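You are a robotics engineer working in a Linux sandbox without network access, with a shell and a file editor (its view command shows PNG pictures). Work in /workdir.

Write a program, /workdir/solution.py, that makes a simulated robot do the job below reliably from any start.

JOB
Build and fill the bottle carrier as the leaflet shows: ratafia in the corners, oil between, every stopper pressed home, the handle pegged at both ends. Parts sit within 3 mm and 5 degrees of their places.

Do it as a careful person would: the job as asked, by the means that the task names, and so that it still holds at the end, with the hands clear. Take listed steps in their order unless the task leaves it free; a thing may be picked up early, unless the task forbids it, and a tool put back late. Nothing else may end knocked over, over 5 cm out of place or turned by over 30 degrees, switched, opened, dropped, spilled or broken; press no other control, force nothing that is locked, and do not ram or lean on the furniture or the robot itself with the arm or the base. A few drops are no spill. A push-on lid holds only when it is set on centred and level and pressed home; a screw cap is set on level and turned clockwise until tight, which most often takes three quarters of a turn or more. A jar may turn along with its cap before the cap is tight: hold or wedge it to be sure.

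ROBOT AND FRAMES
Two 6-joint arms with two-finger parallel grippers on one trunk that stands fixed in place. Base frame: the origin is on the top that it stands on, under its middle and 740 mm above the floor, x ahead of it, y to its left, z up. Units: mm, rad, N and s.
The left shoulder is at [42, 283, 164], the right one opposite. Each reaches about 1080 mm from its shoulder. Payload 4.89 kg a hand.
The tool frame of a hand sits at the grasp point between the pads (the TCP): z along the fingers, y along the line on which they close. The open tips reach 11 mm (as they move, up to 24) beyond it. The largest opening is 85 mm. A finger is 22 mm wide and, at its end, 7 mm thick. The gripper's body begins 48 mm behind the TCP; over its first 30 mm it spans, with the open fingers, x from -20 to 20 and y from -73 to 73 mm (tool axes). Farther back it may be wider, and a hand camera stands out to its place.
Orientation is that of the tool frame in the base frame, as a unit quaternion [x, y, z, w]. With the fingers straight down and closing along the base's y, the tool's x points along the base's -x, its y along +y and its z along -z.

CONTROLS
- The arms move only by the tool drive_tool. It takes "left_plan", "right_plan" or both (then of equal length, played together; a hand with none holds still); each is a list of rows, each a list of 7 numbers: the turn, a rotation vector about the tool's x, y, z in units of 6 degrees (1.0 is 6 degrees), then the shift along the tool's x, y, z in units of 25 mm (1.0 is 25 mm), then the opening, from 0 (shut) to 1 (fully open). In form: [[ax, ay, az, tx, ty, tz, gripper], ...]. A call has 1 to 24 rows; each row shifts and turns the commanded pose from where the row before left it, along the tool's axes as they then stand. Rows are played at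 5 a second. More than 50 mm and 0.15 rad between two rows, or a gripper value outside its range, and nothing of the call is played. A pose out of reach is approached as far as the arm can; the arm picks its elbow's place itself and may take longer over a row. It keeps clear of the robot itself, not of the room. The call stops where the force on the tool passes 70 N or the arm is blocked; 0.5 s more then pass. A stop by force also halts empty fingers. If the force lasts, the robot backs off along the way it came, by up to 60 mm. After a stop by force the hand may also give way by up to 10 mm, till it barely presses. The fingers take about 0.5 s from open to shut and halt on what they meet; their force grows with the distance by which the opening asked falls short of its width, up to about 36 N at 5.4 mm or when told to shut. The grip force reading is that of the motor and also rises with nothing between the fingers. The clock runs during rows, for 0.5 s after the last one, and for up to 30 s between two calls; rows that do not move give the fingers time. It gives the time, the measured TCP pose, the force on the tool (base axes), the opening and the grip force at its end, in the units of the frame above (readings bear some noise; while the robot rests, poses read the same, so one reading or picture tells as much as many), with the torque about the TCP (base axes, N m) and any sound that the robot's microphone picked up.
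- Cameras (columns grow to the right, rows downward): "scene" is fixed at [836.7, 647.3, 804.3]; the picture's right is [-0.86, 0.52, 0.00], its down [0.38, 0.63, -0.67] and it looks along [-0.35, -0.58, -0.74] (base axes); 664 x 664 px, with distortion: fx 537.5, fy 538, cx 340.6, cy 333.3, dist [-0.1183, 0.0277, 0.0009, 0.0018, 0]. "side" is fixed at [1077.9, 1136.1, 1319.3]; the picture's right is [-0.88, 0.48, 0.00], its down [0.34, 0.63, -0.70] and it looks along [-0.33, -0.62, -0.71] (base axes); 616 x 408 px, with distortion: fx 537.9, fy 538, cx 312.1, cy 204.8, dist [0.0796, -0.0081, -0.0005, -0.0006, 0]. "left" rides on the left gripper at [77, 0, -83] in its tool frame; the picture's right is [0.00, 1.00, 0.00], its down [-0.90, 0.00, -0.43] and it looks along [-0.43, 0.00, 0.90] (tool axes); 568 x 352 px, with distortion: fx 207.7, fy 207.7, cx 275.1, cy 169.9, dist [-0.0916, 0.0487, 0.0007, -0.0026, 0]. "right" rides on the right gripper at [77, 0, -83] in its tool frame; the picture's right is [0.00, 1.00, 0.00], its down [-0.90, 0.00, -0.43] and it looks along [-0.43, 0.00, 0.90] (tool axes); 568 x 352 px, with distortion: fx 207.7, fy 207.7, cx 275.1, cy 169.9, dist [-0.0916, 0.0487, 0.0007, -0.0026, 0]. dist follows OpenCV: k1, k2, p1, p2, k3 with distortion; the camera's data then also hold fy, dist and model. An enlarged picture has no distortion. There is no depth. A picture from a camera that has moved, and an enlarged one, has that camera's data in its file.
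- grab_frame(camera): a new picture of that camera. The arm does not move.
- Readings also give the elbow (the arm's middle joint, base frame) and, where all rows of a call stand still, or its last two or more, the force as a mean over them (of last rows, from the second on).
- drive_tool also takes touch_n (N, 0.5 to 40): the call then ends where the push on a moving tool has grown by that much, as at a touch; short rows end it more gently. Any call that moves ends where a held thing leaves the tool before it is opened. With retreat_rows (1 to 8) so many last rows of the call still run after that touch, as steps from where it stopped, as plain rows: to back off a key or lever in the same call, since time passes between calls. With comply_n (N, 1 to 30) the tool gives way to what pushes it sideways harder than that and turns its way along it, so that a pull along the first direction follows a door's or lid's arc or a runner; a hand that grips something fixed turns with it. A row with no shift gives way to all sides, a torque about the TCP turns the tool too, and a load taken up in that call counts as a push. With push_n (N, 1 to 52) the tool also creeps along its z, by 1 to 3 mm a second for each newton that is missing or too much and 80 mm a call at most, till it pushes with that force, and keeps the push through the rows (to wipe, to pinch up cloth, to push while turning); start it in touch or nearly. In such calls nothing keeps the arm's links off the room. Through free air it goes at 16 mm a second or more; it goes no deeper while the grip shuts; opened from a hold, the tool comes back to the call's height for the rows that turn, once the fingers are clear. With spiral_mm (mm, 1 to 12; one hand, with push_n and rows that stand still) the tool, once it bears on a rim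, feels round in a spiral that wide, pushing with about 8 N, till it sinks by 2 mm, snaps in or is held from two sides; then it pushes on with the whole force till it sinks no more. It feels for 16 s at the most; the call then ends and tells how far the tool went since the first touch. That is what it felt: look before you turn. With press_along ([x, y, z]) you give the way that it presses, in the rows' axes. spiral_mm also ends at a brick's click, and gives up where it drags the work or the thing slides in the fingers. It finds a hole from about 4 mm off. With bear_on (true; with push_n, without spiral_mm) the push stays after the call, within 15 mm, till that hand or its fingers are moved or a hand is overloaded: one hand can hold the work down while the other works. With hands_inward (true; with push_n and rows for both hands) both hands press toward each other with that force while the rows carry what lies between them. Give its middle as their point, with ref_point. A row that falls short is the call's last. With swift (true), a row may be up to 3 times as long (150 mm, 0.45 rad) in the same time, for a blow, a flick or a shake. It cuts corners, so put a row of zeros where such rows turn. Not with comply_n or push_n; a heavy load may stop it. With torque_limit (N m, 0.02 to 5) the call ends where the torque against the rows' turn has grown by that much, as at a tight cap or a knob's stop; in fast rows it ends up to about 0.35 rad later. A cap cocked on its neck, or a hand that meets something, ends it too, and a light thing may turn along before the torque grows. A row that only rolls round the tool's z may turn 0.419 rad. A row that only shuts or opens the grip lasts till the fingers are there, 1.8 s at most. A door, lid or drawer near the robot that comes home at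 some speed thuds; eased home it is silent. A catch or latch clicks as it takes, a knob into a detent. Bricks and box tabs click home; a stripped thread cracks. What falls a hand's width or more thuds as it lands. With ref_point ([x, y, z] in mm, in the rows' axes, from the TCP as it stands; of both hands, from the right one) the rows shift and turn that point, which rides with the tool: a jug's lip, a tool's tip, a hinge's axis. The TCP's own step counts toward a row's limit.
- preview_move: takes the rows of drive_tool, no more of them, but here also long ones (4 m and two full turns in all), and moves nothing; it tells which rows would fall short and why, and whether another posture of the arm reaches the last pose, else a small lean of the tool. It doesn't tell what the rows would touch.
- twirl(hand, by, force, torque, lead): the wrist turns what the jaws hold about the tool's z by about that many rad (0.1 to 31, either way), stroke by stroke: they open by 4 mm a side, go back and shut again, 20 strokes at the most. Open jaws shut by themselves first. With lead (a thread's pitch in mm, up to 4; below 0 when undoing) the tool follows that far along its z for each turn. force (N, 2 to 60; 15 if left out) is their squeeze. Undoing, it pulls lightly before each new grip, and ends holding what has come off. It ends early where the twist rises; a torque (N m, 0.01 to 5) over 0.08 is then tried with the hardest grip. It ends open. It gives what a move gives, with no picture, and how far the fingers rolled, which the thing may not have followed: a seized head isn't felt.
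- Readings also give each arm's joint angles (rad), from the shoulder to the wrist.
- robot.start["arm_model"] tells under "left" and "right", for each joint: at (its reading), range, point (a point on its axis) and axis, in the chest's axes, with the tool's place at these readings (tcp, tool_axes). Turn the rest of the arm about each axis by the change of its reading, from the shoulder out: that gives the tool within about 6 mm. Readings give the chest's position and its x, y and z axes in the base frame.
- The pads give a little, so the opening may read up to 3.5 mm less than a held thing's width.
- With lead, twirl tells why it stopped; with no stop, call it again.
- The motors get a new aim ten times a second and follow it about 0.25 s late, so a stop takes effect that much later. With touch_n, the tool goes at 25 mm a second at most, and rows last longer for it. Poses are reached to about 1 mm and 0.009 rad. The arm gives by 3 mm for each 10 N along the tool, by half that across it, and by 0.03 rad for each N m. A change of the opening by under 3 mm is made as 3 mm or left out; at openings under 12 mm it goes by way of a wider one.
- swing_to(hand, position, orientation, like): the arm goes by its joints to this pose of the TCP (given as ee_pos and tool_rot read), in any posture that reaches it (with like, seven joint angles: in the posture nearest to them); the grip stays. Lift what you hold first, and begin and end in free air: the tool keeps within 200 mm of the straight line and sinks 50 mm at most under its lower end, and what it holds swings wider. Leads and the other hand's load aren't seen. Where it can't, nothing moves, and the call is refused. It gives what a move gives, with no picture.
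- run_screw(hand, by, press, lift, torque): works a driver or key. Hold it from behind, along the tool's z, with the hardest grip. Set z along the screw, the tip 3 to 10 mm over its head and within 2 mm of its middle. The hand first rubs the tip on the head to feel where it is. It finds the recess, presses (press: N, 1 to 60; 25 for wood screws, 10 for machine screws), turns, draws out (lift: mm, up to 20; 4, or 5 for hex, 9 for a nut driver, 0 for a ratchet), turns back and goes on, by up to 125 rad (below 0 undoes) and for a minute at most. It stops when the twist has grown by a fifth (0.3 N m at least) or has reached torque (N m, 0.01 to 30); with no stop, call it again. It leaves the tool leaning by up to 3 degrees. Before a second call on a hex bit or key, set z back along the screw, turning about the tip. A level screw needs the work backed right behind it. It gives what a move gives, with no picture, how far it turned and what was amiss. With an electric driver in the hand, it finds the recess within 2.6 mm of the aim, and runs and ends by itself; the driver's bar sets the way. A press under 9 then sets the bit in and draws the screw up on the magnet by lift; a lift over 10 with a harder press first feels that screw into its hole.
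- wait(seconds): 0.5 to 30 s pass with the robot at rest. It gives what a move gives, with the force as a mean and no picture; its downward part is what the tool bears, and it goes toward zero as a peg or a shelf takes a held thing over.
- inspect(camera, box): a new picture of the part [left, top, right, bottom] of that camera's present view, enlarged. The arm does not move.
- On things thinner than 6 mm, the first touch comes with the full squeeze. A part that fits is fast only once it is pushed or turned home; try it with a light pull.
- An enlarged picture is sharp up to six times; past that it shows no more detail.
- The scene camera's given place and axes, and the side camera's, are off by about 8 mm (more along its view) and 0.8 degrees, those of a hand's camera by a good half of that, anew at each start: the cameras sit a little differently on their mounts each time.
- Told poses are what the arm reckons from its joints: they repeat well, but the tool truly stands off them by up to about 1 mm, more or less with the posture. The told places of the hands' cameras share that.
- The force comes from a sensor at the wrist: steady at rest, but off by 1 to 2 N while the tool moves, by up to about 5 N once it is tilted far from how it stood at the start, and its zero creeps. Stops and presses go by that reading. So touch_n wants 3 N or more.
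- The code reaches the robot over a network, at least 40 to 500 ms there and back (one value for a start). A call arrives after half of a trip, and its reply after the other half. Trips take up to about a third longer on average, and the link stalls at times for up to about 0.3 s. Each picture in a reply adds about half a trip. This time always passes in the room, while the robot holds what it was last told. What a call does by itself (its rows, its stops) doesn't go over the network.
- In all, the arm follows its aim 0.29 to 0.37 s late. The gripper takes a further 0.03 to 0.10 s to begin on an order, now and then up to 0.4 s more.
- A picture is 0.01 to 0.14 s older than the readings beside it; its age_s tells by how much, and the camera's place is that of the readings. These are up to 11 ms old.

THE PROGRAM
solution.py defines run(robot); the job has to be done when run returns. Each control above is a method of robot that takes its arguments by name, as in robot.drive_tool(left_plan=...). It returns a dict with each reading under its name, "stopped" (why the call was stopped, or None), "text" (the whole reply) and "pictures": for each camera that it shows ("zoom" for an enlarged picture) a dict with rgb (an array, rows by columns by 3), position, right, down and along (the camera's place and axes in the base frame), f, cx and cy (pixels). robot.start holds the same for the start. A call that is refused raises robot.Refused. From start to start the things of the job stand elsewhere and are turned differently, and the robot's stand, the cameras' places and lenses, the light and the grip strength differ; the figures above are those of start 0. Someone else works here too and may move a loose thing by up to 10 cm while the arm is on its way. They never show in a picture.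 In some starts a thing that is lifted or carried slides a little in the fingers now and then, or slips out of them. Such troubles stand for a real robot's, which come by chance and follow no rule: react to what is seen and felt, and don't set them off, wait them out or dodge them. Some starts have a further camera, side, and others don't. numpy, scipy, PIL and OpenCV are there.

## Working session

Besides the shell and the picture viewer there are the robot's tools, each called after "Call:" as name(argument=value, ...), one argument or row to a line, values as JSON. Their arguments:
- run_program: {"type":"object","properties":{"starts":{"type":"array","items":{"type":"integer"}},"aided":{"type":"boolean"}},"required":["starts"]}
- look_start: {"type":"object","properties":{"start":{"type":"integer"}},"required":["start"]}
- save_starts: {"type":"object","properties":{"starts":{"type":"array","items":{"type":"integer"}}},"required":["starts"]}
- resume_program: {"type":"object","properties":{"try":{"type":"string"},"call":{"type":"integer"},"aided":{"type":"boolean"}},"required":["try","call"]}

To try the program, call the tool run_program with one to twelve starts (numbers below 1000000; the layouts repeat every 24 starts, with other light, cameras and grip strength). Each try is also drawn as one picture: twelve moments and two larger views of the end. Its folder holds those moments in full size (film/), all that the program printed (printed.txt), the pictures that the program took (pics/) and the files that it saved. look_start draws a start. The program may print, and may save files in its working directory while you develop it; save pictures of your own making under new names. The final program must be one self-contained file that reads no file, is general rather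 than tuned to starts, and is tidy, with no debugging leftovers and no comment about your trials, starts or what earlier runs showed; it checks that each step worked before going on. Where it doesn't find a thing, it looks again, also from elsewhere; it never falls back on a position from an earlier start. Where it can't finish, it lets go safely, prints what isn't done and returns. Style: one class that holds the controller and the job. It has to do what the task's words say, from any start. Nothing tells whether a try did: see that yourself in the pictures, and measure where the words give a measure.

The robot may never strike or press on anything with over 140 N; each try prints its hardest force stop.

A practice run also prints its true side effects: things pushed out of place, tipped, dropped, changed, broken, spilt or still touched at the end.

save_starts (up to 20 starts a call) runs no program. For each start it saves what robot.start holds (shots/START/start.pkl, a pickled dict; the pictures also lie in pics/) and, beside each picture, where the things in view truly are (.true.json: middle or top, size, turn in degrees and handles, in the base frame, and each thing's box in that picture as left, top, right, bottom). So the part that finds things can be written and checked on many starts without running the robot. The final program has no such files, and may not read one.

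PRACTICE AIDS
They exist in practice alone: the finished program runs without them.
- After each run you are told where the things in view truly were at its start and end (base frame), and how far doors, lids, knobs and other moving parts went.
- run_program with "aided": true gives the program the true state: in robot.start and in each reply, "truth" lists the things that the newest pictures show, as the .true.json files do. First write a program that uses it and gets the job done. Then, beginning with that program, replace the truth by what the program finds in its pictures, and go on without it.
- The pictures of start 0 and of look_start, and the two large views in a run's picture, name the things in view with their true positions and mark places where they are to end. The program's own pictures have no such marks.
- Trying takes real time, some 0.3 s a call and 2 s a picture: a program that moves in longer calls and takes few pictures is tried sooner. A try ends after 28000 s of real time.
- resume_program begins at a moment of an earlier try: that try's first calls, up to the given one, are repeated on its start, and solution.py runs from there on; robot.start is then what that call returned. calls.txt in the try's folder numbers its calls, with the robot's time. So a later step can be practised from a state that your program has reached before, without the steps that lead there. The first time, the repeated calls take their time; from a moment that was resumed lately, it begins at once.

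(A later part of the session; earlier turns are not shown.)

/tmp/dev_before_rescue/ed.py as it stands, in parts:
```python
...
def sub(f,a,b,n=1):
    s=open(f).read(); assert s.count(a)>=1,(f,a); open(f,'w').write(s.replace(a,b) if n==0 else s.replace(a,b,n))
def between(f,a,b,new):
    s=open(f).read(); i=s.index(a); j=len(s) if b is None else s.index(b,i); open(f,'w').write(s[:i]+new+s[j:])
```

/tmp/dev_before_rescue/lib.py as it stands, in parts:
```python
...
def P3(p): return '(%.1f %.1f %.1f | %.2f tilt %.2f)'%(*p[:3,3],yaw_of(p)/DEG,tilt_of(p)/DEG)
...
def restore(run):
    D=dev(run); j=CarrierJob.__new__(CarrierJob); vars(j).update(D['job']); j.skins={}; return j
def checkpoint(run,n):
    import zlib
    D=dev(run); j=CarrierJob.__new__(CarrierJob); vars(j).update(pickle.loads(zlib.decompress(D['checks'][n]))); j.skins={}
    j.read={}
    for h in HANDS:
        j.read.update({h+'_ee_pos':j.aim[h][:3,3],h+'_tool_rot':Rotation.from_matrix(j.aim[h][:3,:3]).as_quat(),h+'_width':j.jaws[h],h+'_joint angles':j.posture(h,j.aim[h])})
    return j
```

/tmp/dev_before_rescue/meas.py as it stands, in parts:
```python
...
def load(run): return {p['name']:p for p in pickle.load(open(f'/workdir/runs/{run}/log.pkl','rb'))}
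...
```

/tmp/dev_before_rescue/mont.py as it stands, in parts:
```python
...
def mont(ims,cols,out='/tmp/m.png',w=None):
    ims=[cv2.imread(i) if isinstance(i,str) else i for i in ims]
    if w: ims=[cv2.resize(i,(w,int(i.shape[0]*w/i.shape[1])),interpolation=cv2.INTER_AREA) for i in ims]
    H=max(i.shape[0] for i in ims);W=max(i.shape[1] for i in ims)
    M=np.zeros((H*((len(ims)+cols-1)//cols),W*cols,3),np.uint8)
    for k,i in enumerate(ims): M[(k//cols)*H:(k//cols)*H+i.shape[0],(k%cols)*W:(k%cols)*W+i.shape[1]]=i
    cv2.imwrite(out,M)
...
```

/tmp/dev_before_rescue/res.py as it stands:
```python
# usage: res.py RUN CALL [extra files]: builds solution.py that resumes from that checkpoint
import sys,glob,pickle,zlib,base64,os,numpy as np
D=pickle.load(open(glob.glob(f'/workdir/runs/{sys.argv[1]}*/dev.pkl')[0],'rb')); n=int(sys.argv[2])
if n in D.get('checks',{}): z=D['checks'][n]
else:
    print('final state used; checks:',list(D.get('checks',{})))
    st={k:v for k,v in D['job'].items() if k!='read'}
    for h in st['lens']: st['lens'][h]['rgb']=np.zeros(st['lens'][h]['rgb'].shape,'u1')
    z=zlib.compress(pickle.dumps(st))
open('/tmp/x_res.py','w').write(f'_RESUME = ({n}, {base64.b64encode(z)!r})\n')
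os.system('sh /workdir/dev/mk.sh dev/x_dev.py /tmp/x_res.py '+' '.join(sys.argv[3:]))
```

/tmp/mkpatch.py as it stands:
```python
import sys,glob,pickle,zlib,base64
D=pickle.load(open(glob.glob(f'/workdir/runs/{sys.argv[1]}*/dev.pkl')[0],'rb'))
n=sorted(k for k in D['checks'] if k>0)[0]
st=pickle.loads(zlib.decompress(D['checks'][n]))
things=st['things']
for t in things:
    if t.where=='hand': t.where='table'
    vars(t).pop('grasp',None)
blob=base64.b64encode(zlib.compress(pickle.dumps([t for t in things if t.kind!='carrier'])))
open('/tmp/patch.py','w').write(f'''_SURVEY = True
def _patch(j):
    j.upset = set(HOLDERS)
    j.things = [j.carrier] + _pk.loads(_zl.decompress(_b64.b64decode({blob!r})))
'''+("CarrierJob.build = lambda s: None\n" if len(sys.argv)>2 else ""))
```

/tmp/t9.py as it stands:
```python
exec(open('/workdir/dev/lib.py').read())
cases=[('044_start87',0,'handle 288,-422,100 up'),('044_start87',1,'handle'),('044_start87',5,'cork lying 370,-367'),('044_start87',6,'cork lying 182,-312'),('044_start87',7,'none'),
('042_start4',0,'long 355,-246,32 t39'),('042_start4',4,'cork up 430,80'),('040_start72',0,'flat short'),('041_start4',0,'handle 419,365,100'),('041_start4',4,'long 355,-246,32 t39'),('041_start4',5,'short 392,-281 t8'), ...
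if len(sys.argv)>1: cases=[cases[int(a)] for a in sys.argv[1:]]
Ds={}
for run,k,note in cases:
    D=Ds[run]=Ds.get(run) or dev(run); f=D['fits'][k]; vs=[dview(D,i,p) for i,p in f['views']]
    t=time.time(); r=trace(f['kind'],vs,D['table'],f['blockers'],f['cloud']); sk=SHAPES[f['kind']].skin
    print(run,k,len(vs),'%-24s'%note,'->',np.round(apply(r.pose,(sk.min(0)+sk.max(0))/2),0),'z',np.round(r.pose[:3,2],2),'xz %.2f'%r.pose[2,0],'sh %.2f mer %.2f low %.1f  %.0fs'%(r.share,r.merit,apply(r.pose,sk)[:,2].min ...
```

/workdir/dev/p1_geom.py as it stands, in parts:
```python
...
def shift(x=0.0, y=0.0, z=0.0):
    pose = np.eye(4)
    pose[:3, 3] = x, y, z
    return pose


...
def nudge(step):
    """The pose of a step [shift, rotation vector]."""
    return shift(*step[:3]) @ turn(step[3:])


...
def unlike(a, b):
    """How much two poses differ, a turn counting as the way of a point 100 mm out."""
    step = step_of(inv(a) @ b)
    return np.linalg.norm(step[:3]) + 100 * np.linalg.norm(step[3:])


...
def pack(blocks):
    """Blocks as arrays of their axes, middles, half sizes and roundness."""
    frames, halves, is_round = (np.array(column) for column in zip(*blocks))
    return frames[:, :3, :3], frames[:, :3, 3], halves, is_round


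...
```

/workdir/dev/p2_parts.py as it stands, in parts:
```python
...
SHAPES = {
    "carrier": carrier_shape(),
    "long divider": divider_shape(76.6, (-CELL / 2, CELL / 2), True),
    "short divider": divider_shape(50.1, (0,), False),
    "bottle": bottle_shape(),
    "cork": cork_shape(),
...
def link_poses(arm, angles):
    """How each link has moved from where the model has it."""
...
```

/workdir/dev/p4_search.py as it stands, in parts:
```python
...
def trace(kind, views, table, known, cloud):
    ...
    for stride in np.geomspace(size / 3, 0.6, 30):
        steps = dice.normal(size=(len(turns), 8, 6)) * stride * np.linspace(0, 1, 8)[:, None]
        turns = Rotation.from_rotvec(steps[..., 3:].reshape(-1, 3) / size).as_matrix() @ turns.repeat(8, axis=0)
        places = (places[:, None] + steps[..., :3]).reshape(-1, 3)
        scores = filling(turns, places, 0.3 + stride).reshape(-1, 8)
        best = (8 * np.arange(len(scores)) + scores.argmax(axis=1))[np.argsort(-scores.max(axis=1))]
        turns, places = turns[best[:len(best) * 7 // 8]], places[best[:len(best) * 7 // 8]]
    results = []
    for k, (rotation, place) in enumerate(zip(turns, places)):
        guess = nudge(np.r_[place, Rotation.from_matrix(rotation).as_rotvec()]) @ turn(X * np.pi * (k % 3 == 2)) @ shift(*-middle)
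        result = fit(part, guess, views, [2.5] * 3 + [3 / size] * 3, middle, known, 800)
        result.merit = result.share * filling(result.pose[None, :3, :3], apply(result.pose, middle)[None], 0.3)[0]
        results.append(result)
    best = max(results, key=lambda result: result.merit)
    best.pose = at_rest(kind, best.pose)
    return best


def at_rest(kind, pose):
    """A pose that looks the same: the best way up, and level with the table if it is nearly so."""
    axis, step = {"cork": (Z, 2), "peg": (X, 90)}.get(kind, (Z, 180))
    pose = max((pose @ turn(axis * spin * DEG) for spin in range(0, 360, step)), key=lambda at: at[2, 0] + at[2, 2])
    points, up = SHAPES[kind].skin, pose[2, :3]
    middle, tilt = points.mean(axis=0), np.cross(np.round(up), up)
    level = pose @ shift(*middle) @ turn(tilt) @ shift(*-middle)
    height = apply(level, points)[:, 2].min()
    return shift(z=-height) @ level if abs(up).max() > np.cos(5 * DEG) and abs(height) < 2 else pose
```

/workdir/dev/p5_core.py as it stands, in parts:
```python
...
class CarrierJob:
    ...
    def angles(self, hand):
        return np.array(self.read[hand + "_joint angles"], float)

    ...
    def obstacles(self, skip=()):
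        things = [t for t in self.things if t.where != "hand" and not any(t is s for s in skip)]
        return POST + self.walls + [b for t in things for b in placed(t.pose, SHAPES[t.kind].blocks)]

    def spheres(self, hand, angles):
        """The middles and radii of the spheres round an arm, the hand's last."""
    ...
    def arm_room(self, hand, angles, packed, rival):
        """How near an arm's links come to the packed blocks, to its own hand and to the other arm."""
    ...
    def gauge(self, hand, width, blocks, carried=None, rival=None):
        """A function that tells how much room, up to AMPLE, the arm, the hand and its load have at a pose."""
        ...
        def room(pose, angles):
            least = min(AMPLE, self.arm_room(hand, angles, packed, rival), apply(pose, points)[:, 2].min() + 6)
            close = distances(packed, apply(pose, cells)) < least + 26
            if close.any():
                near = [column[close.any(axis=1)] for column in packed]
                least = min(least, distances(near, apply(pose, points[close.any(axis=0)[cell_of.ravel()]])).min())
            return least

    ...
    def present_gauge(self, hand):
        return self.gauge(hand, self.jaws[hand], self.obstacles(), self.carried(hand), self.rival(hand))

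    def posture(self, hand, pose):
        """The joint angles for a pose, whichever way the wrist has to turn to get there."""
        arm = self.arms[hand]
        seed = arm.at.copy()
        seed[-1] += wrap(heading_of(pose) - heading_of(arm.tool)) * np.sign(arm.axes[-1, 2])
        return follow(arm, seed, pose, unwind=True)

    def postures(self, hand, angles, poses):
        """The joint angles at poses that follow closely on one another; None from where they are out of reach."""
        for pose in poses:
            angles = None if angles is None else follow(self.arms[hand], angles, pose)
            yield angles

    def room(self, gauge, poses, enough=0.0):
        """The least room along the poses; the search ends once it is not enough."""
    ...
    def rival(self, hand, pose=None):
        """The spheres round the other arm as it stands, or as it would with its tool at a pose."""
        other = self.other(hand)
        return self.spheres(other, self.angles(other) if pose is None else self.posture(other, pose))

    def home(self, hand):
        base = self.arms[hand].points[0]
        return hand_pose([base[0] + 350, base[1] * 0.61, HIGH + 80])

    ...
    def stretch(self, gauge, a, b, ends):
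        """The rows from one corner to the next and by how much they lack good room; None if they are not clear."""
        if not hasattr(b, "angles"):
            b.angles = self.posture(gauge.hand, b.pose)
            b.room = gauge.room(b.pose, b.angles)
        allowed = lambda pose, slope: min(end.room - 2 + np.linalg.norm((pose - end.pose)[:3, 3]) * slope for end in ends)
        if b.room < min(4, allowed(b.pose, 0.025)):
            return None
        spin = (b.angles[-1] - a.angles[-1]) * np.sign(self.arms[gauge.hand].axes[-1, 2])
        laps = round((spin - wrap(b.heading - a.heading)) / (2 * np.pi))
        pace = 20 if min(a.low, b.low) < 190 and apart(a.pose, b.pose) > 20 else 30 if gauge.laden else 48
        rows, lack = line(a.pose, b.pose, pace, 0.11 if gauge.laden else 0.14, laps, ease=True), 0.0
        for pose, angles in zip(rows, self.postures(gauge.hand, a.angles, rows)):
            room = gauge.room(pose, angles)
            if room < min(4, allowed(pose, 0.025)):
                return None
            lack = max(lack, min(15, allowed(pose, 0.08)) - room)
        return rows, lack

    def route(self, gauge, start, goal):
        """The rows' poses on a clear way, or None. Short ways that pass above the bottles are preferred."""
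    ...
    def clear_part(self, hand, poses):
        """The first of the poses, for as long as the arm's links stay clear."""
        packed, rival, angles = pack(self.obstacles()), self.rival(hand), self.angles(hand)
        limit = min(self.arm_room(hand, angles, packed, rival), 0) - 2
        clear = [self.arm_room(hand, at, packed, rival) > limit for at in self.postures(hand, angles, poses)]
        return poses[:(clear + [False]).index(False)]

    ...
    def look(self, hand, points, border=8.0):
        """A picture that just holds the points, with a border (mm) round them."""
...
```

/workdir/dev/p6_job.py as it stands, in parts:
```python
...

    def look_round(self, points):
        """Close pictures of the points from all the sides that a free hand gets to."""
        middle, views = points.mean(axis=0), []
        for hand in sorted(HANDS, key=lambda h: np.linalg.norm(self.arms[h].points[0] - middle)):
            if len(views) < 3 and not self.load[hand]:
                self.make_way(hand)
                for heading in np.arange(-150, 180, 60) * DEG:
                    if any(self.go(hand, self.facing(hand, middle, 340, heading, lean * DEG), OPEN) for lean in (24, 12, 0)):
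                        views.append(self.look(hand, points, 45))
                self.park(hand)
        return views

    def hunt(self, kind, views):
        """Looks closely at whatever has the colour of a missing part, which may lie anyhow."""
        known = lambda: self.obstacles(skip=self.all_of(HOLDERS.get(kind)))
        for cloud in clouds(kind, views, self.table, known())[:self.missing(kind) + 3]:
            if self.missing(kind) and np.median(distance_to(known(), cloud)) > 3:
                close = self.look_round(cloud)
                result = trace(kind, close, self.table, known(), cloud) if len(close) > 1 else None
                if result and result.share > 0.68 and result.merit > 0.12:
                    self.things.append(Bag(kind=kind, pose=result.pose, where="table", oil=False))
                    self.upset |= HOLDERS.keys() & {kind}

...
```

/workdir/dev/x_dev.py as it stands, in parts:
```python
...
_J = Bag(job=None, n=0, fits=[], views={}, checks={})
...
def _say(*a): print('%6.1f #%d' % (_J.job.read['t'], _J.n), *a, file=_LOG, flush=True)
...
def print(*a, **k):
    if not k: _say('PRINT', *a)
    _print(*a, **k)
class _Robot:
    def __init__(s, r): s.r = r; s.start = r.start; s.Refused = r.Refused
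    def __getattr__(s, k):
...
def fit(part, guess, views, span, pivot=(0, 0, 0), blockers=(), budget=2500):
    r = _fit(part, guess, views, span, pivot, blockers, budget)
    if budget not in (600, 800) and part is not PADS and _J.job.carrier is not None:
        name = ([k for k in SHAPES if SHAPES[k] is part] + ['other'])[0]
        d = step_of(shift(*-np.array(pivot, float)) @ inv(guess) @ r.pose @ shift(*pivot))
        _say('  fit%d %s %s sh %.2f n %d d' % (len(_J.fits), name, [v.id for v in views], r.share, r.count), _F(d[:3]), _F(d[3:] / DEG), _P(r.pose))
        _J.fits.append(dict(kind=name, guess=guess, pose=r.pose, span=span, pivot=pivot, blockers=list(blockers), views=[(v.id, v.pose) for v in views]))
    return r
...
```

```bash
cd /workdir; export OMP_NUM_THREADS=1 OPENBLAS_NUM_THREADS=1; python3 - <<'E'
exec(open('/workdir/dev/ed.py').read())
between(p4,"    for k, (rotation, place) in enumerate","        result = fit(part, guess",'''    for rotation, place in zip(turns, places):
        guess = nudge(np.r_[place, Rotation.from_matrix(rotation).as_rotvec()]) @ shift(*-middle)
''')
sub(p4,"abs(height) < 2 else","abs(height) < 3 else")
sub(p6,"result.share > 0.68 and result.merit > 0.12","result.share > 0.68 and result.merit > 0.3")
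sub(p6,'''    def look_round(self, points):
        """Close pictures of the points from all the sides that a free hand gets to."""''','''    def look_round(self, points, border):
        """Close pictures of the points, with a border, from all the sides that a free hand gets to."""''')
sub(p6,"self.look(hand, points, 45)","self.look(hand, points, border)")
sub(p6,"close = self.look_round(cloud)","close = self.look_round(cloud, 25 + np.ptp(SHAPES[kind].skin, axis=0).max() / 2)")
sub(p5,'''            if room < min(4, allowed(pose, 0.025)):
                return None
            lack''','''            barred = any(unlike(pose, bar) < min(40, unlike(a.pose, bar)) for bar in self.barred[gauge.hand])
            if barred or room < min(4, allowed(pose, 0.025)):
                return None
            lack''')
sub('/workdir/dev/x_dev.py',"    if not k: _say('PRINT', *a)\n","    if not k: _say('PRINT', *a)\n    if 'could not go on' in str(a): _say('  WHY', [l for l in _J.job.read['text'].split('\\n') if not l.startswith(('t:', 'chest'))])\n")
E
python3 /tmp/t9.py;  python3 /tmp/mkpatch.py 038_start13; python3 dev/res.py 038_start13 202 /tmp/patch.py
```

```text
044_start87 0 2 handle 288,-422,100 up   -> [ 288. -422.  100.] z [-0.  0.  1.] xz 0.00 sh 0.93 mer 0.58 low 12.1  4s
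044_start87 1 4 handle                   -> [ 288. -423.  104.] z [0. 0. 1.] xz 0.00 sh 0.67 mer 0.14 low 16.8  6s
044_start87 5 3 cork lying 370,-367      -> [ 370. -370.   11.] z [0.12 0.55 0.83] xz 0.56 sh 0.37 mer 0.32 low -4.9  4s
044_start87 6 3 cork lying 182,-312      -> [ 182. -312.   13.] z [ 1.  -0.1 -0. ] xz 1.00 sh 0.84 mer 0.74 low 0.0  3s
044_start87 7 3 none                     -> [ 373. -441.   66.] z [-0.02 -0.   -1.  ] xz 0.02 sh 0.21 mer 0.11 low 52.0  4s
042_start4 0 6 long 355,-246,32 t39     -> [ 356. -244.   33.] z [-0.57 -0.27 -0.78] xz 0.02 sh 0.74 mer 0.61 low 10.3  11s
042_start4 4 5 cork up 430,80           -> [430.  80.  14.] z [-0.  0.  1.] xz 0.00 sh 0.77 mer 0.44 low -0.0  8s
040_start72 0 6 flat short               -> [ 412. -347.    3.] z [ 0.86 -0.52  0.  ] xz 0.00 sh 0.91 mer 0.91 low 0.0  12s
041_start4 0 6 handle 419,365,100       -> [419. 365.  99.] z [-0. -0.  1.] xz 0.00 sh 0.94 mer 0.92 low 11.7  12s
041_start4 4 6 long 355,-246,32 t39     -> [ 361. -242.   33.] z [-0.19 -0.17 -0.97] xz 0.08 sh 0.57 mer 0.53 low 2.5  8s
041_start4 5 6 short 392,-281 t8        -> [ 348. -302.   38.] z [0.09 0.09 0.99] xz 0.04 sh 0.74 mer 0.62 low 11.0  8s
041_start4 10 6 cork 428,197,21          -> [429. 197.  20.] z [-0.02 -0.01  1.  ] xz 0.02 sh 0.92 mer 0.92 low 6.5  6s
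041_start4 11 6 cork 430,245,21          -> [430. 245.  21.] z [-0.03  0.02  1.  ] xz 0.03 sh 0.84 mer 0.84 low 7.3  6s
041_start4 12 5 cork 430,80              -> [432.  79.  16.] z [-0.3   0.09 -0.95] xz 0.32 sh 0.39 mer 0.39 low -0.7  5s
041_start4 36 6 long on end 420,-211     -> [ 419. -212.   77.] z [ 0.39 -0.92  0.  ] xz 1.00 sh 0.87 mer 0.84 low 0.0  7s
041_start4 13 5 none                     -> [329. 379.  84.] z [-0.12  0.88 -0.45] xz 0.89 sh 0.29 mer 0.06 low 66.1  6s
2095 solution.py
```

Call:
resume_program(
  try="038_start13",
  call=202,
)

```text
start 13: the program ran to its end; ended at 2170 s after 678 calls; force stops 0; side effects: none; picture: runs/045_start13/film.png
truly, at the start (base frame, mm): wooden bottle carrier middle [412.0, 37.0, 29.0], turned 97.0 degrees; long divider middle [358.0, -172.0, 37.0], turned 61.0 degrees; short divider middle [437.0, -215.0, 37.0], turned 61.0 degrees; short divider middle [397.0, -194.0, 37.0], turned 61.0 degrees; small ratafia bottle middle [547.0, -101.0, 63.0], turned 88.0 degrees; small oil bottle middle [579.0, -201.0, 63.0], turned 80.0 degrees; small ratafia bottle middle [569.0, -299.0, 63.0], turned 69.0 degrees; small ratafia bottle middle [501.0, 196.0, 63.0], turned 100.0 degrees; small oil bottle middle [533.0, 336.0, 63.0], turned 104.0 degrees; small ratafia bottle middle [600.0, 283.0, 63.0], turned 83.0 degrees; carrier handle middle [334.0, 439.0, 100.0], turned -153.0 degrees; handle peg middle [525.0, 74.0, 9.0], turned -10.0 degrees; handle peg middle [601.0, 36.0, 9.0], turned 100.0 degrees; cork stopper middle [399.0, 189.0, 21.0], turned 82.0 degrees; cork stopper middle [406.0, 237.0, 21.0], turned 82.0 degrees; cork stopper middle [413.0, 284.0, 21.0], turned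 82.0 degrees
truly, at the end (base frame, mm): wooden bottle carrier middle [410.0, 37.0, 29.0], turned 97.0 degrees; long divider middle [410.0, 37.0, 31.0], turned 97.0 degrees; short divider middle [413.0, 11.0, 31.0], turned 7.0 degrees; short divider middle [406.0, 63.0, 31.0], turned 7.0 degrees; small ratafia bottle middle [390.0, -18.0, 69.0], turned 126.0 degrees; small oil bottle middle [436.0, 41.0, 69.0], turned 117.0 degrees; small ratafia bottle middle [443.0, -13.0, 69.0], turned 77.0 degrees; small ratafia bottle middle [431.0, 93.0, 69.0], turned 25.0 degrees; small oil bottle middle [384.0, 34.0, 69.0], turned 82.0 degrees; small ratafia bottle middle [378.0, 86.0, 69.0], turned 25.0 degrees; carrier handle middle [296.0, 512.0, 28.0], turned -151.0 degrees; handle peg middle [553.0, 5.0, 9.0], turned -116.0 degrees; handle peg middle [653.0, 43.0, 9.0], turned 171.0 degrees; cork stopper middle [399.0, 188.0, 21.0], turned 81.0 degrees; cork stopper middle [405.0, 229.0, 28.0], turned 26.0 degrees; cork stopper middle [384.0, 34.0, 132.0], turned 28.0 degrees
Trouble: the left arm could not go on
Trouble: the right arm could not go on
Trouble: the fingers met something on the way to the cork
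Trouble: the fingers met something on the way to the cork
Trouble: the left arm has no room for its move
Trouble: the left arm has no room for its move
Trouble: the left arm has no room for its move
Not done: cork not in place; cork not in place; cork not in place; cork not in place; handle not in place; peg not in place; peg not in place
```

```bash
cd /workdir; export OMP_NUM_THREADS=1 OPENBLAS_NUM_THREADS=1; grep "TRACE\|PRINT\|WHY\|PICK\|SETDOWN" runs/045_start13/log.txt | cut -c1-220 | sed 's/\[[0-9, ]*\] cloud/cloud/'; grep WHY runs/045_start13/log.txt | cut -c220-1500
```

```text
 631.7 #265   WHY ['left_ee_pos: [230.7, 484.7, 303.1]', 'left_tool_rot: [0.708, -0.707, -0.001, 0.002]', 'left_force: [0.7, 0.3, 0.3]', 'left_torque: [-0.04, 0.09, 0.02]', 'left_width: 85.3', 'left_grasp_force: 0.1', 'l
 631.7 #265 PRINT Trouble: the left arm could not go on
 631.7 #265   WHY ['left_ee_pos: [230.7, 484.7, 303.1]', 'left_tool_rot: [0.708, -0.707, -0.001, 0.002]', 'left_force: [0.7, 0.3, 0.3]', 'left_torque: [-0.04, 0.09, 0.02]', 'left_width: 85.3', 'left_grasp_force: 0.1', 'l
 815.6 #332 TRACE fit0 handle cloud 1175 [233.6 512.3 33.2] -> (338.8 436.9 46.1|29.1 t78.4) zz -0.20 sh 0.93 merit 0.54 n 1561 low 0.2
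 840.5 #338   WHY ['left_ee_pos: [410.3, 256.3, 510.0]', 'left_tool_rot: [-0.001, 1.0, -0.002, 0.0]', 'left_force: [0.8, 0.4, -0.5]', 'left_torque: [-0.05, 0.12, 0.01]', 'left_width: 85.3', 'left_grasp_force: 0.0', 'left
 840.5 #338 PRINT Trouble: the right arm could not go on
 840.5 #338   WHY ['left_ee_pos: [410.3, 256.3, 510.0]', 'left_tool_rot: [-0.001, 1.0, -0.002, 0.0]', 'left_force: [0.8, 0.4, -0.5]', 'left_torque: [-0.05, 0.12, 0.01]', 'left_width: 85.3', 'left_grasp_force: 0.0', 'left
1030.4 #406 TRACE fit1 handle cloud 1180 [232.8 511.6 32.7] -> (339.0 436.9 46.0|29.1 t78.5) zz -0.20 sh 0.93 merit 0.54 n 1552 low 0.4
1072.2 #420 TRACE fit2 short divider cloud 208 [444.8 -133.8 40.6] -> (443.0 -136.4 8.5|-116.2 t9.0) zz 0.99 sh 0.92 merit 0.52 n 1405 low 0.6
1114.0 #435 TRACE fit3 cork cloud 424 [391.8 228.0 31.3] -> (404.9 215.2 27.4|-86.9 t86.0) zz 0.07 sh 0.89 merit 0.76 n 673 low 15.5
1114.0 #435 PICK right long divider (357.7 -172.7 12.0|61.1 t0.3) heading 61 tilt 0 cpu 133
1171.0 #459 PICK right short divider (397.6 -193.3 12.0|60.9 t0.0) heading 61 tilt 0 cpu 139
1250.3 #488 PICK right short divider (443.0 -136.4 8.5|-116.2 t9.0) heading 64 tilt 9 cpu 145
1303.6 #513 PICK left bottle (533.5 336.1 0.0|0.0 t0.0) heading -0 tilt 0 cpu 152
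1364.8 #543 PICK right bottle (579.9 -201.0 0.0|0.0 t0.0) heading -0 tilt 0 cpu 156
1415.1 #565 PICK left bottle (599.8 283.7 0.0|0.0 t0.0) heading -0 tilt 0 cpu 163
1472.9 #592 PICK left bottle (500.7 197.0 0.0|0.0 t0.0) heading -0 tilt 0 cpu 169
1517.1 #613 PICK right bottle (546.4 -101.3 0.0|0.0 t0.0) heading 30 tilt 0 cpu 175
1567.7 #636 PICK right bottle (569.2 -299.2 0.0|0.0 t0.0) heading -0 tilt 0 cpu 181
1641.1 #675 PICK left cork (413.7 284.6 6.0|0.0 t0.0) heading 20 tilt 0 cpu 190
1699.7 #698 PICK left cork (358.8 244.2 6.0|0.0 t0.0) heading -60 tilt 0 cpu 194
1749.0 #721 PICK left cork (352.0 196.8 6.0|0.0 t0.0) heading -20 tilt 0 cpu 198
1760.9 #726 PRINT Trouble: the fingers met something on the way to the cork
1936.8 #794 TRACE fit78 handle cloud 1149 [233.6 512.3 32.9] -> (338.9 437.0 46.1|29.2 t78.4) zz -0.20 sh 0.93 merit 0.53 n 1559 low 0.2
1979.4 #809 TRACE fit79 cork cloud 413 [391.6 228.2 31.6] -> (378.7 222.9 18.7|-94.9 t0.3) zz 1.00 sh 0.90 merit 0.80 n 795 low 18.6
1979.4 #809 PICK left cork (378.7 222.9 18.7|-94.9 t0.3) heading -95 tilt 22 cpu 236
2003.5 #815 PRINT Trouble: the fingers met something on the way to the cork
2170.0 #880 PRINT Trouble: the left arm has no room for its move
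2170.0 #880 PRINT Trouble: the left arm has no room for its move
2170.0 #880 PRINT Trouble: the left arm has no room for its move
2170.0 #880 PRINT Not done: cork not in place; cork not in place; cork not in place; cork not in place; handle not in place; peg not in place; peg not in place
left_joint angles: [-1.182, -0.942, 0.0, 2.169, 1.225, 1.573, 0.391]', 'left_elbow: [-64.0, 99.0, 413.9]', "left hand out of reach, approached as far as the arm can: row 17 (row 17: the arm would meet the robot's body; short by 7.0 mm and 0.0 rad)", 'right_ee_pos: [409.4, -256.3, 510.1]', 'right_tool_rot: [0.001, 1.0, -0.001, 0.003]', 'right_force: [-0.2, -0.1, 0.0]', 'right_torque: [0.02, -0.03, -0.01]', 'right_width: 85.3', 'right_grasp_force: 0.0', 'right_joint angles: [0.084, -0.218, 0.0, 1.333, 1.122, 1.573, 0.087]', 'right_elbow: [-31.9, -420.9, 579.1]', "left joints allow a turn about the tool's z of: [3.316, 0.0]"]
left_joint angles: [-1.182, -0.942, 0.0, 2.169, 1.225, 1.573, 0.391]', 'left_elbow: [-64.0, 99.0, 413.9]', "left hand out of reach, approached as far as the arm can: row 17 (row 17: the arm would meet the robot's body; short by 7.0 mm and 0.0 rad)", 'right_ee_pos: [409.4, -256.3, 510.1]', 'right_tool_rot: [0.001, 1.0, -0.001, 0.003]', 'right_force: [-0.2, -0.1, 0.0]', 'right_torque: [0.02, -0.03, -0.01]', 'right_width: 85.3', 'right_grasp_force: 0.0', 'right_joint angles: [0.084, -0.218, 0.0, 1.333, 1.122, 1.573, 0.087]', 'right_elbow: [-31.9, -420.9, 579.1]', "left joints allow a turn about the tool's z of: [3.316, 0.0]"]
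t_joint angles: [0.08, -0.213, 0.0, 1.328, 1.115, 1.567, 0.082]', 'left_elbow: [-30.0, 420.1, 579.1]', 'right_ee_pos: [362.8, -66.9, 250.5]', 'right_tool_rot: [0.331, 0.92, -0.073, 0.195]', 'right_force: [1.1, -0.2, 0.9]', 'right_torque: [0.07, 0.2, -0.02]', 'right_width: 85.3', 'right_grasp_force: 0.0', 'right_joint angles: [0.785, -0.04, 0.0, 1.925, 1.922, 1.988, 1.466]', 'right_elbow: [42.9, -427.1, 589.0]', "right joints allow a turn about the tool's z of: [1.571, -4.538]", 'the right upper arm leant on something, up to 44 N', 'hardest press of base, trunk or arm so far: 44 N', 'stops so far: 1', 'stopped in row 11 (right hand): the arm was blocked; the commanded pose is now the measured one']
t_joint angles: [0.08, -0.213, 0.0, 1.328, 1.115, 1.567, 0.082]', 'left_elbow: [-30.0, 420.1, 579.1]', 'right_ee_pos: [362.8, -66.9, 250.5]', 'right_tool_rot: [0.331, 0.92, -0.073, 0.195]', 'right_force: [1.1, -0.2, 0.9]', 'right_torque: [0.07, 0.2, -0.02]', 'right_width: 85.3', 'right_grasp_force: 0.0', 'right_joint angles: [0.785, -0.04, 0.0, 1.925, 1.922, 1.988, 1.466]', 'right_elbow: [42.9, -427.1, 589.0]', "right joints allow a turn about the tool's z of: [1.571, -4.538]", 'the right upper arm leant on something, up to 44 N', 'hardest press of base, trunk or arm so far: 44 N', 'stops so far: 1', 'stopped in row 11 (right hand): the arm was blocked; the commanded pose is now the measured one']
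```

```bash
cd /workdir; export OMP_NUM_THREADS=1 OPENBLAS_NUM_THREADS=1; grep -n "#33[2-8]" runs/045_start13/log.txt | cut -c1-200; grep "WHY" runs/045_start13/log.txt | sed -n 3p | cut -c1-1400; ls runs/045_start13/film; grep -n "#8[67][0-9]\|#880" runs/045_start13/log.txt | cut -c1-260 | tail -14
```

```text
65: 815.6 #332 TRACE fit0 handle [52, 53, 54, 55, 56] cloud 1175 [233.6 512.3 33.2] -> (338.8 436.9 46.1|29.1 t78.4) zz -0.20 sh 0.93 merit 0.54 n 1561 low 0.2
66: 834.2 #334   drive right {} w 85.0 -> 85.3 (505.0 -104.1 270.2|30.3 t12.2) F [0.1 0.3 0.2]  
67: 837.7 #336   drive right {} w 85.0 -> 85.3 (447.7 -20.2 250.8|89.7 t24.2) F [1.6 0.0 0.3]  
68: 840.5 #338   WHY ['left_ee_pos: [410.3, 256.3, 510.0]', 'left_tool_rot: [-0.001, 1.0, -0.002, 0.0]', 'left_force: [0.8, 0.4, -0.5]', 'left_torque: [-0.05, 0.12, 0.01]', 'left_width: 85.3', 'left_g
69: 840.5 #338 PRINT Trouble: the right arm could not go on
70: 840.5 #338   WHY ['left_ee_pos: [410.3, 256.3, 510.0]', 'left_tool_rot: [-0.001, 1.0, -0.002, 0.0]', 'left_force: [0.8, 0.4, -0.5]', 'left_torque: [-0.05, 0.12, 0.01]', 'left_width: 85.3', 'left_g
71: 840.5 #338 CHECK
72: 840.5 #338 CHECK
 840.5 #338   WHY ['left_ee_pos: [410.3, 256.3, 510.0]', 'left_tool_rot: [-0.001, 1.0, -0.002, 0.0]', 'left_force: [0.8, 0.4, -0.5]', 'left_torque: [-0.05, 0.12, 0.01]', 'left_width: 85.3', 'left_grasp_force: 0.0', 'left_joint angles: [0.08, -0.213, 0.0, 1.328, 1.115, 1.567, 0.082]', 'left_elbow: [-30.0, 420.1, 579.1]', 'right_ee_pos: [362.8, -66.9, 250.5]', 'right_tool_rot: [0.331, 0.92, -0.073, 0.195]', 'right_force: [1.1, -0.2, 0.9]', 'right_torque: [0.07, 0.2, -0.02]', 'right_width: 85.3', 'right_grasp_force: 0.0', 'right_joint angles: [0.785, -0.04, 0.0, 1.925, 1.922, 1.988, 1.466]', 'right_elbow: [42.9, -427.1, 589.0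]', "right joints allow a turn about the tool's z of: [1.571, -4.538]", 'the right upper arm leant on something, up to 44 N', 'hardest press of base, trunk or arm so far: 44 N', 'stops so far: 1', 'stopped in row 11 (right hand): the arm was blocked; the commanded pose is now the measured one']
00_456s.png
01_541s.png
02_605s.png
03_712s.png
04_833s.png
05_990s.png
06_1104s.png
07_1291s.png
08_1434s.png
09_1678s.png
10_1864s.png
11_2170s.png
1142:2165.3 #877   drive left {} w 85.0 -> 85.3 (127.7 578.1 244.5|149.6 t24.1) F [1.8 -1.0 -1.0]  
1143:2165.3 #877   EXTRA hardest press of base, trunk or arm so far 48 N
1144:2165.3 #877   EXTRA stops so far 1
1145:2170.0 #879   drive left {} w 85.0 -> 85.3 (208.9 503.3 276.7|-150.0 t0.2) F [0.2 -0.9 -0.8]  
1146:2170.0 #879   EXTRA hardest press of base, trunk or arm so far 48 N
1147:2170.0 #879   EXTRA stops so far 1
1148:2170.0 #880 PRINT Trouble: the left arm has no room for its move
1149:2170.0 #880 CHECK
1150:2170.0 #880 CHECK
1151:2170.0 #880 PRINT Trouble: the left arm has no room for its move
1152:2170.0 #880 CHECK
1153:2170.0 #880 CHECK
1154:2170.0 #880 PRINT Trouble: the left arm has no room for its move
1155:2170.0 #880 PRINT Not done: cork not in place; cork not in place; cork not in place; cork not in place; handle not in place; peg not in place; peg not in place
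```

```bash
cd /workdir; export OMP_NUM_THREADS=1 OPENBLAS_NUM_THREADS=1; grep -n "leant\|hardest" runs/045_start13/log.txt | grep -v WHY | awk '{k=$0; sub(/.*EXTRA/,"",k); if(!s[k]++) print}' | cut -c1-200; python3 - <<'E'
exec(open('/workdir/dev/lib.py').read())
j=checkpoint('045_start13',338)
a=np.array([0.785,-0.04,0,1.925,1.922,1.988,1.466])
arm=j.arms['right']; print(arm.axes.round(2)); print(arm.points.round(0), arm.at)
P=link_poses(arm,a); print(P3(P[-1]@arm.tool))
m,r=j.spheres('right',a); 
for l in range(6):
    k=np.flatnonzero(arm.links==l); 
    if len(k): print(l,m[k[0]].round(),m[k[-1]].round())
print(j.arm_room('right',a,pack(j.obstacles()),j.rival('right')))
ims=[cv2.imread('/workdir/runs/045_start13/film/'+n) for n in ('04_833s.png','11_2170s.png')]
mont(ims,2)
E
```

```text
73: 843.9 #339   EXTRA the right upper arm leant on something, up to 48 N 
74: 843.9 #339   EXTRA hardest press of base, trunk or arm so far 48 N
332:1245.4 #486   SPIRAL (382.6 59.8 57.3|-173.7 t0.2) ["right joints allow a turn about the tool's z of: [2.443, -3.665]", 'the right tool went since the first touch: [-3.0, -1.0, -0.2]', 'hardest pr
[[ 0.    0.    1.  ]
 [-0.21  0.98  0.  ]
 [ 0.    0.    0.  ]
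 [-0.21  0.98  0.  ]
 [ 0.21 -0.98  0.  ]
 [-0.98 -0.21  0.  ]
 [-0.    0.   -1.  ]]
[[  60. -420.  164.]
 [  30. -285.  164.]
 [  30. -285.  164.]
 [ 141. -395.  581.]
 [ 523. -312.  568.]
 [ 496. -188.  568.]
 [ 594. -166.  468.]] [0.22 0.2  0.   1.4  1.6  1.57 0.22]
(362.8 -66.9 250.2 | 140.59 tilt 24.00)
0 [  60. -420.   44.] [ -52. -308.  164.]
1 [ -38. -322.  164.] [ -50. -335.  589.]
3 [ -57. -327.  589.] [ 307. -164.  468.]
4 [ 321. -178.  468.] [288.  -3. 471.]
5 [281.   2. 490.] [319. -30. 380.]
3.1583971431286955
```

View /tmp/m.png

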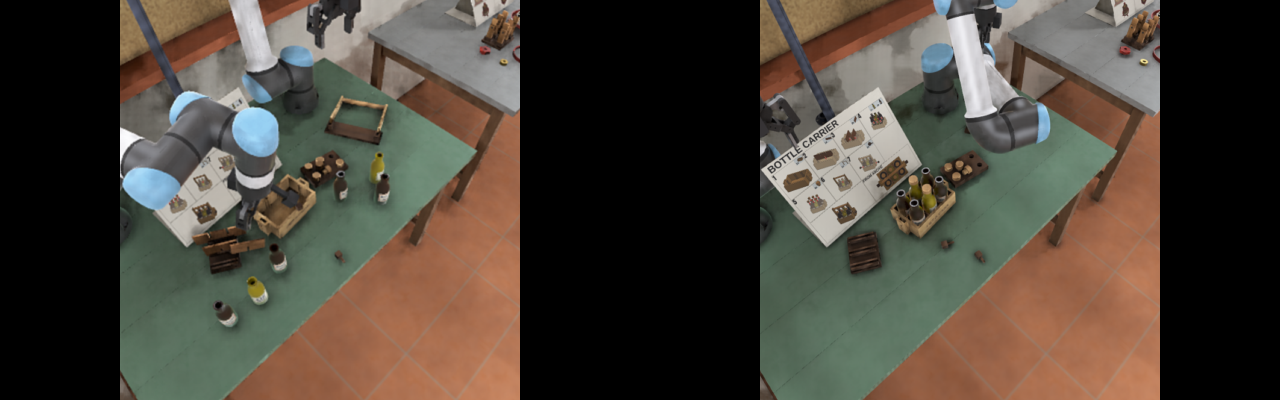

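```bash
cd /workdir; export OMP_NUM_THREADS=1 OPENBLAS_NUM_THREADS=1; cat /tmp/x_wall.py | head -40; grep -l "leant" runs/*/log.txt runs/*/printed.txt 2>/dev/null; python3 - <<'E'
import pickle,glob,numpy as np
out={}
for f in sorted(glob.glob('/workdir/runs/0[34]*/dev.pkl')):
    try:
        D=pickle.load(open(f,'rb')); s=int(f.split('start')[1].split('/')[0])
        T=D['table'][:,0]; out.setdefault(s%24,[]).append('%d:%.0f'%(s,T[:,0].max()))
    except Exception as e: pass
for k in sorted(out): print(k,' '.join(dict.fromkeys(out[k])))
E
```

```text
def _work(self):
    for hand in HANDS:
        self.move(hand, shift(z=HIGH - self.aim[hand][2, 3]) @ self.aim[hand])
    for hand, s in zip(HANDS[1:], SIDES[1:]):
        self.travel(hand, hand_pose([480, s * 330, 430], s * 170 * DEG))
        for x, z in ((430, 300), (430, 600)):
            try: self.move(hand, hand_pose([x, s * 330, z], s * 170 * DEG, 30 * DEG))
            except Trouble as e: print(e, self.read['text'][-200:])
            self.snap(hand, (90, 60, 470, 295))
CarrierJob.work = _work
runs/013_start3/log.txt
runs/024_start0/log.txt
runs/027_start20/log.txt
runs/028_start0/log.txt
runs/033_start49/log.txt
runs/033_start63/log.txt
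runs/035_start49/log.txt
runs/038_start87/log.txt
runs/039_start135/log.txt
runs/045_start13/log.txt
runs/034_start49/printed.txt
runs/035_start49/printed.txt
0 24:702 48:708 72:708 96:708 120:708
1 25:708 49:702 73:708
2 26:708 50:702
3 27:708 3:702
4 28:708 4:708
5 29:708
8 32:708 56:708
10 34:708 58:708
11 11:708 35:708
12 60:708
13 37:708 13:708
14 38:702
15 39:738 63:738 87:738 135:738
16 40:708
17 41:654
18 42:708
19 43:702
20 44:708
21 45:708
22 46:708
23 47:708
```

```bash
cd /workdir; for r in 024_start0 027_start20 028_start0 033_start49 033_start63 035_start49 038_start87 039_start135; do echo == $r; grep -B2 "leant" runs/$r/log.txt | head -5 | cut -c1-230; done
```

```text
== 024_start0
 548.5 #274 CHECK
 551.9 #275   drive right {} w None -> 4.7 (405.5 62.3 240.9|168.9 t23.7) F [-1.0 -0.3 -0.3] stopped in row 10 (right hand): the arm was blocked (upper arm on something outside); the commanded pose is now the measured one 
 551.9 #275   EXTRA the right upper arm leant on something, up to 78 N 
--
 551.9 #275 CHECK
== 027_start20
 109.0 #43 wall [0.5 1.3 0.2] room -23.4 wall 34 None
 110.4 #44 wall [0.3 0.1 0.2] room -26.7 wall 34 None
 111.7 #45   EXTRA the right forearm leant on something, up to 55 N 
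--
 111.7 #45 wall [1.5 0.6 -1.2] room -27.7 wall 34 None
== 028_start0
  32.1 #25 swing [0.846 0.147] [-1.1 -0.7 0.2] None
  33.8 #26   drive right {} w None -> 85.3 (324.5 84.8 368.9|-131.2 t0.0) F [-0.3 -0.1 0.7] stopped in row 2 (right hand): the arm was blocked (upper arm on something outside); the commanded pose is now the measured one 
  33.8 #26   EXTRA the right upper arm leant on something, up to 73 N 
--
  33.8 #26 swing [0.852 0.148] [0.0 0.0 0.0] stopped in row 2 (right hand): the arm was blocked (upper arm on something outside); the commanded pose is now the measured one
== 033_start49
1412.0 #562   settle  [-0.17 -0.35 0.57] [-0.11 0.05 -0.03]
1415.2 #563   drive right {'touch_n': 6} w None -> 32.3 (616.3 103.9 56.7|154.0 t24.5) F [-0.6 1.6 -0.4] stopped in row 7 (right hand): the arm was blocked (forearm on something outside); the commanded pose is now the measured one
1415.2 #563   EXTRA the right forearm leant on something, up to 82 N 
--
1506.1 #595   settle  [0.14 -0.47 -0.12] [-0.11 0.06 0.15]
== 033_start63
1003.4 #415   settle  [-0.07 -0.21 0.37] [-0.17 0.10 -0.21]
1005.2 #416   drive right {} w 0 -> 18.8 (277.0 -405.2 184.7|164.8 t0.8) F [0.2 -4.5 2.3]  
1005.2 #416   EXTRA the right upper arm leant on something, up to 4 N 
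1007.4 #417   EXTRA the right upper arm leant on something, up to 6 N 
== 035_start49
1432.5 #577   EXTRA hardest press of base, trunk or arm so far 81 N
1432.5 #577   EXTRA stops so far 1
1433.6 #578   EXTRA the right forearm leant on something, up to 16 N 
1433.6 #578   EXTRA hardest press of base, trunk or arm so far 81 N
1433.6 #578   EXTRA stops so far 1
== 038_start87
 320.9 #127   settle  [0.57 -0.28 0.68] [-0.24 0.22 -0.13]
 322.5 #128   drive right {} w 0 -> 18.0 (278.6 -402.5 185.0|164.9 t0.8) F [2.4 -3.4 1.9]  
 322.5 #128   EXTRA the right upper arm leant on something, up to 5 N 
 324.7 #129   EXTRA the right upper arm leant on something, up to 5 N 
== 039_start135
1001.6 #444   settle  [0.28 -0.22 -1.54] [0.09 -0.10 -0.19]
1003.0 #445   drive right {} w 0 -> 18.8 (277.1 -405.6 183.9|164.1 t0.5) F [-0.3 -2.7 2.5]  
1003.0 #445   EXTRA the right upper arm leant on something, up to 4 N 
1005.1 #446   EXTRA the right upper arm leant on something, up to 5 N 
```

```bash
cd /workdir; export OMP_NUM_THREADS=1 OPENBLAS_NUM_THREADS=1; python3 - <<'E'
exec(open('/workdir/dev/lib.py').read())
j=restore('045_start13'); h='left'
print(j.angles(h), j.posture(h,j.aim[h]).round(3), j.arms[h].range[-1])
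g=j.present_gauge(h)
print('room',g.room(j.aim[h],j.angles(h)), j.arm_room(h,j.angles(h),pack(j.obstacles()),j.rival(h)))
for goal in (j.home(h),):
    ps=j.route(g,j.aim[h],goal)
    print(len(ps),len(j.clear_part(h,ps)))
    print([round(j.arm_room(h,a,pack(j.obstacles()),j.rival(h)),1) for a in j.postures(h,j.angles(h),ps)])
    print([round(g.room(p,a),1) for p,a in zip(ps,j.postures(h,j.posture(h,j.aim[h]),ps))])
E
cat dev/sim.py | head -70; cat /tmp/t4.py | head -30
```

```text
[-2.75 -1.5   0.    2.09  0.59  1.57 -2.23] [-1.41 -1.02  0.    2.25  1.22  1.57 -0.89] [-3.05  3.05]
room 22.0 30.862111242858802
17 2
[np.float64(35.2), np.float64(44.6), -inf, -inf, -inf, -inf, -inf, -inf, -inf, -inf, -inf, -inf, -inf, -inf, -inf, -inf, -inf]
[np.float64(4.8), np.float64(19.6), 22.0, 22.0, 22.0, 22.0, 22.0, 22.0, 22.0, 22.0, 22.0, 22.0, 22.0, 22.0, 22.0, 22.0, 22.0]
# offline kinematic dry run of the planning: python3 dev/sim.py [v] layouts...
exec(open('/workdir/dev/lib.py').read())
import copy,traceback
WORLDS=pickle.load(open('/workdir/dev/worlds.pkl','rb'))
def fit(part,guess,*a,**k): return Bag(pose=guess,share=1,count=100)
def why(j,hand,pose,width,skip=(),carried=None,rival=None,q=None):
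    q=j.posture(hand,pose) if q is None else q
    if q is None: return 'no IK'
    out=[]; pts=apply(pose,j.hand_skin(width)); m,r=j.spheres(hand,q); L=slice(0,-6)
    for name,bl in [('post',POST),('walls',j.walls)]+[(t.kind,placed(t.pose,SHAPES[t.kind].blocks)) for t in j.things if t.where!='hand' and not any(t is s for s in skip)]:
        a,b=distance_to(bl,pts).min(),(distance_to(bl,m[L])-r[L]).min()
        c=99 if carried is None else distance_to(bl,apply(pose,carried)).min()
        if min(a,b,c)<6: out.append(f'{name} h{a:.0f} a{b:.0f} c{c:.0f}')
    if rival is not None:
        g=(np.linalg.norm(m[:,None]-rival[0],axis=2)-r[:,None]-rival[1]).min()-12
        if g<6: out.append(f'rival {g:.0f}')
    return f'q{q[0]:.2f}/{q[1]:.2f}/{q[6]:.1f} '+'; '.join(out)
class Sim(CarrierJob):
    def __init__(s,n,verbose=False,jitter=None):
        st=start(n%24); CarrierJob.__init__(s,Bag(start=st)); s.read=dict(st); s.n=n; s.v=verbose
        w=copy.deepcopy(WORLDS[n%24]); vars(s).update(w); s.carrier=s.all_of('carrier')[0]; s.walls=walls(s.table[...,0].max(),abs(yaw_of(s.all_of('leaflet')[0].pose))<np.pi/2); s.first=True
        s.notes=[]; s.least=99; s.rows=0; s.target=None; s.checks=[]
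    def say(s,*a):
        if s.v: print('   ',*a)
    def note(s,m): s.notes.append(m); s.say('NOTE',m)
    def drive(s,hand,poses,width=None,**o):
        k=len(s.clear_part(hand,poses))
        if k<len(poses): s.note(f'GUARD {hand} in {sys._getframe(2).f_code.co_name}/{sys._getframe(3).f_code.co_name} '+why(s,hand,poses[k],s.jaws[hand],rival=s.rival(hand)))
        s.jaws[hand]=s.jaws[hand] if width is None else width
        q=s.angles(hand); rv=s.rival(hand); bl=s.obstacles(); worst=(99,None,None)
        for p in poses:
            q2=follow(s.arms[hand],q,p)
            if q2 is None: s.note(f'UNREACHABLE {hand} {P3(p)} in {sys._getframe(2).f_code.co_name}/{sys._getframe(3).f_code.co_name}'); break
            q=q2; m,r=s.spheres(hand,q); s.rows+=1
            c=min((distance_to(bl,m[:-6])-r[:-6]).min(),(np.linalg.norm(m[:,None]-rv[0],axis=2)-r[:,None]-rv[1]).min())
            if c<worst[0]: worst=(c,p,q)
            s.read.update({hand+'_ee_pos':p[:3,3],hand+'_tool_rot':Rotation.from_matrix(p[:3,:3]).as_quat(),hand+'_joint angles':q})
        if worst[0]<0: s.note(f'ARMHIT {hand} {worst[0]:.0f} in {sys._getframe(2).f_code.co_name}/{sys._getframe(3).f_code.co_name} '+why(s,hand,worst[1],s.jaws[hand],rival=rv,q=worst[2]))
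        s.least=min(s.least,worst[0]); s.aim[hand]=poses[-1]
        t=s.load[hand] or s.target
        s.read[hand+'_width']=(s.target or t.grasp).thick if t and s.jaws[hand]==0 else s.jaws[hand]
    def feel(s,hand,way,force,pace=4):
        f=sys._getframe(1); name=f.f_code.co_name; L=f.f_locals; hit=False
        if name=='slide_in' and force==6: way=unit(way)*s.short_of(hand,L['target'],L['back']); hit=True
        if name=='set_down': way=unit(way)*(np.linalg.norm(way)-6); hit=True
        if name=='press_cork': way=Z*(L['top']+tip_reach(0)-s.tool(hand)[2,3]); hit=True
        s.drive(hand,line(s.aim[hand],shift(*way)@s.aim[hand],10)); return hit
    def look(s,*a,**k): return Bag(pose=np.eye(4))
    def measure(s,*a,**k): pass
    def measure_grip(s,*a,**k): pass
    def snap(s,*a): return Bag()
    def survey(s):
        if not s.first:
            for h in HANDS: s.park(h)
            return
        s.first=False
        v=s.scan([(430, 265, h) for h in (120, 0, -120)] + [(440, 130, h) for h in (-179, -60, 60)])
        if len(v)<12: s.note('VIEWS %d'%len(v))
    def pick(s,hold):
        hand,thing,grasp=hold.hand,hold.thing,hold.grasp.pose
        s.say('PICK',hand,thing.kind,P3(thing.pose),'heading %.0f lean %.0f'%(heading_of(thing.pose@grasp)/DEG,tilt_of(grasp)/DEG),'cpu %.0f'%time.process_time())
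        s.target=hold.grasp
        try: CarrierJob.pick(s,hold)
        finally: s.target=None
    def set_down(s,hand,pose):
        t=s.load[hand]; d=step_of(inv(t.pose)@pose); s.note(f'moved {t.kind} {np.linalg.norm(d[:2]):.0f}mm {d[5]/DEG:.0f}deg'); CarrierJob.set_down(s,hand,pose)
    def watch(s,*a):
        r=CarrierJob.watch(s,*a)
        if not r: s.note('NOWATCH '+s.load[a[0]].kind)
        return r
exec(open('/workdir/dev/sim.py').read())
import multiprocessing as mp
def f(n):
    j=Sim(n).play(); L=getattr(j,'loc',{}); out=[]
    if not L: return
    pr=lambda *a: out.append(' '.join(map(str,a)))
    pr('==',n,'leaflet',P3(j.all_of('leaflet')[0].pose),'carrier',P3(j.carrier.pose))
    if 'goal' in L:
        h,g=L['hand'],L['goal']; c=j.carried(h); rv=j.rival(h)
        pr('  start',P3(j.aim[h]),why(j,h,j.aim[h],j.jaws[h],carried=c,rival=rv,q=j.angles(h)))
        pr('  goal ',P3(g),why(j,h,g,j.jaws[h],carried=c,rival=rv), 'other at',P3(j.aim[j.other(h)]))
    elif 'will_do' in L:
        for seat in j.seats[-2:]:
            place=j.carrier.pose@seat.pose; g=HANDLING['peg'].grasps[0].pose
            for h in HANDS: pr('  peg',h,P3(place),[why(j,h,place@shift(-b,0,u)@g,30,[t for t in j.things if t.kind not in('leaflet','rack','tray','stand')]) for b,u in ((0,0),(36,0),(50,130))])
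        for h in HANDS: pr('  holds',h,len(j.holds([j.carrier],[h])),[why(j,h,j.carrier.pose@g.pose,26,[j.carrier]) for g in HANDLING['carrier'].grasps])
    elif 'seat' in L:
        for t in j.suiting(L['seat']):
            for h in HANDS:
                H=j.holds([t],[h]); G=HANDLING[t.kind].grasps
                pr('  ',h,t.kind,P3(t.pose),'holds',len(H),'targets',[round(j.best_target(x,L['seat'])[0],0) for x in H[:3]],[why(j,h,shift(z=z)@t.pose@g.pose,g.opening,[t]) for g in G[:1] for z in (0,35)])
        if L['seat'].kind=='peg':
            place=j.carrier.pose@L['seat'].pose; g=HANDLING['peg'].grasps[0].pose
            for h in HANDS: pr('  peg',h,P3(place),[why(j,h,place@shift(-b,0,u)@g,26,[t]) for b,u in ((0,0),(36,0),(50,130))])
    print('\n'.join(out),flush=True)
cv2.setNumThreads(1)
with mp.Pool(2) as p: p.map(f,list(map(int,sys.argv[1:])),1)
```

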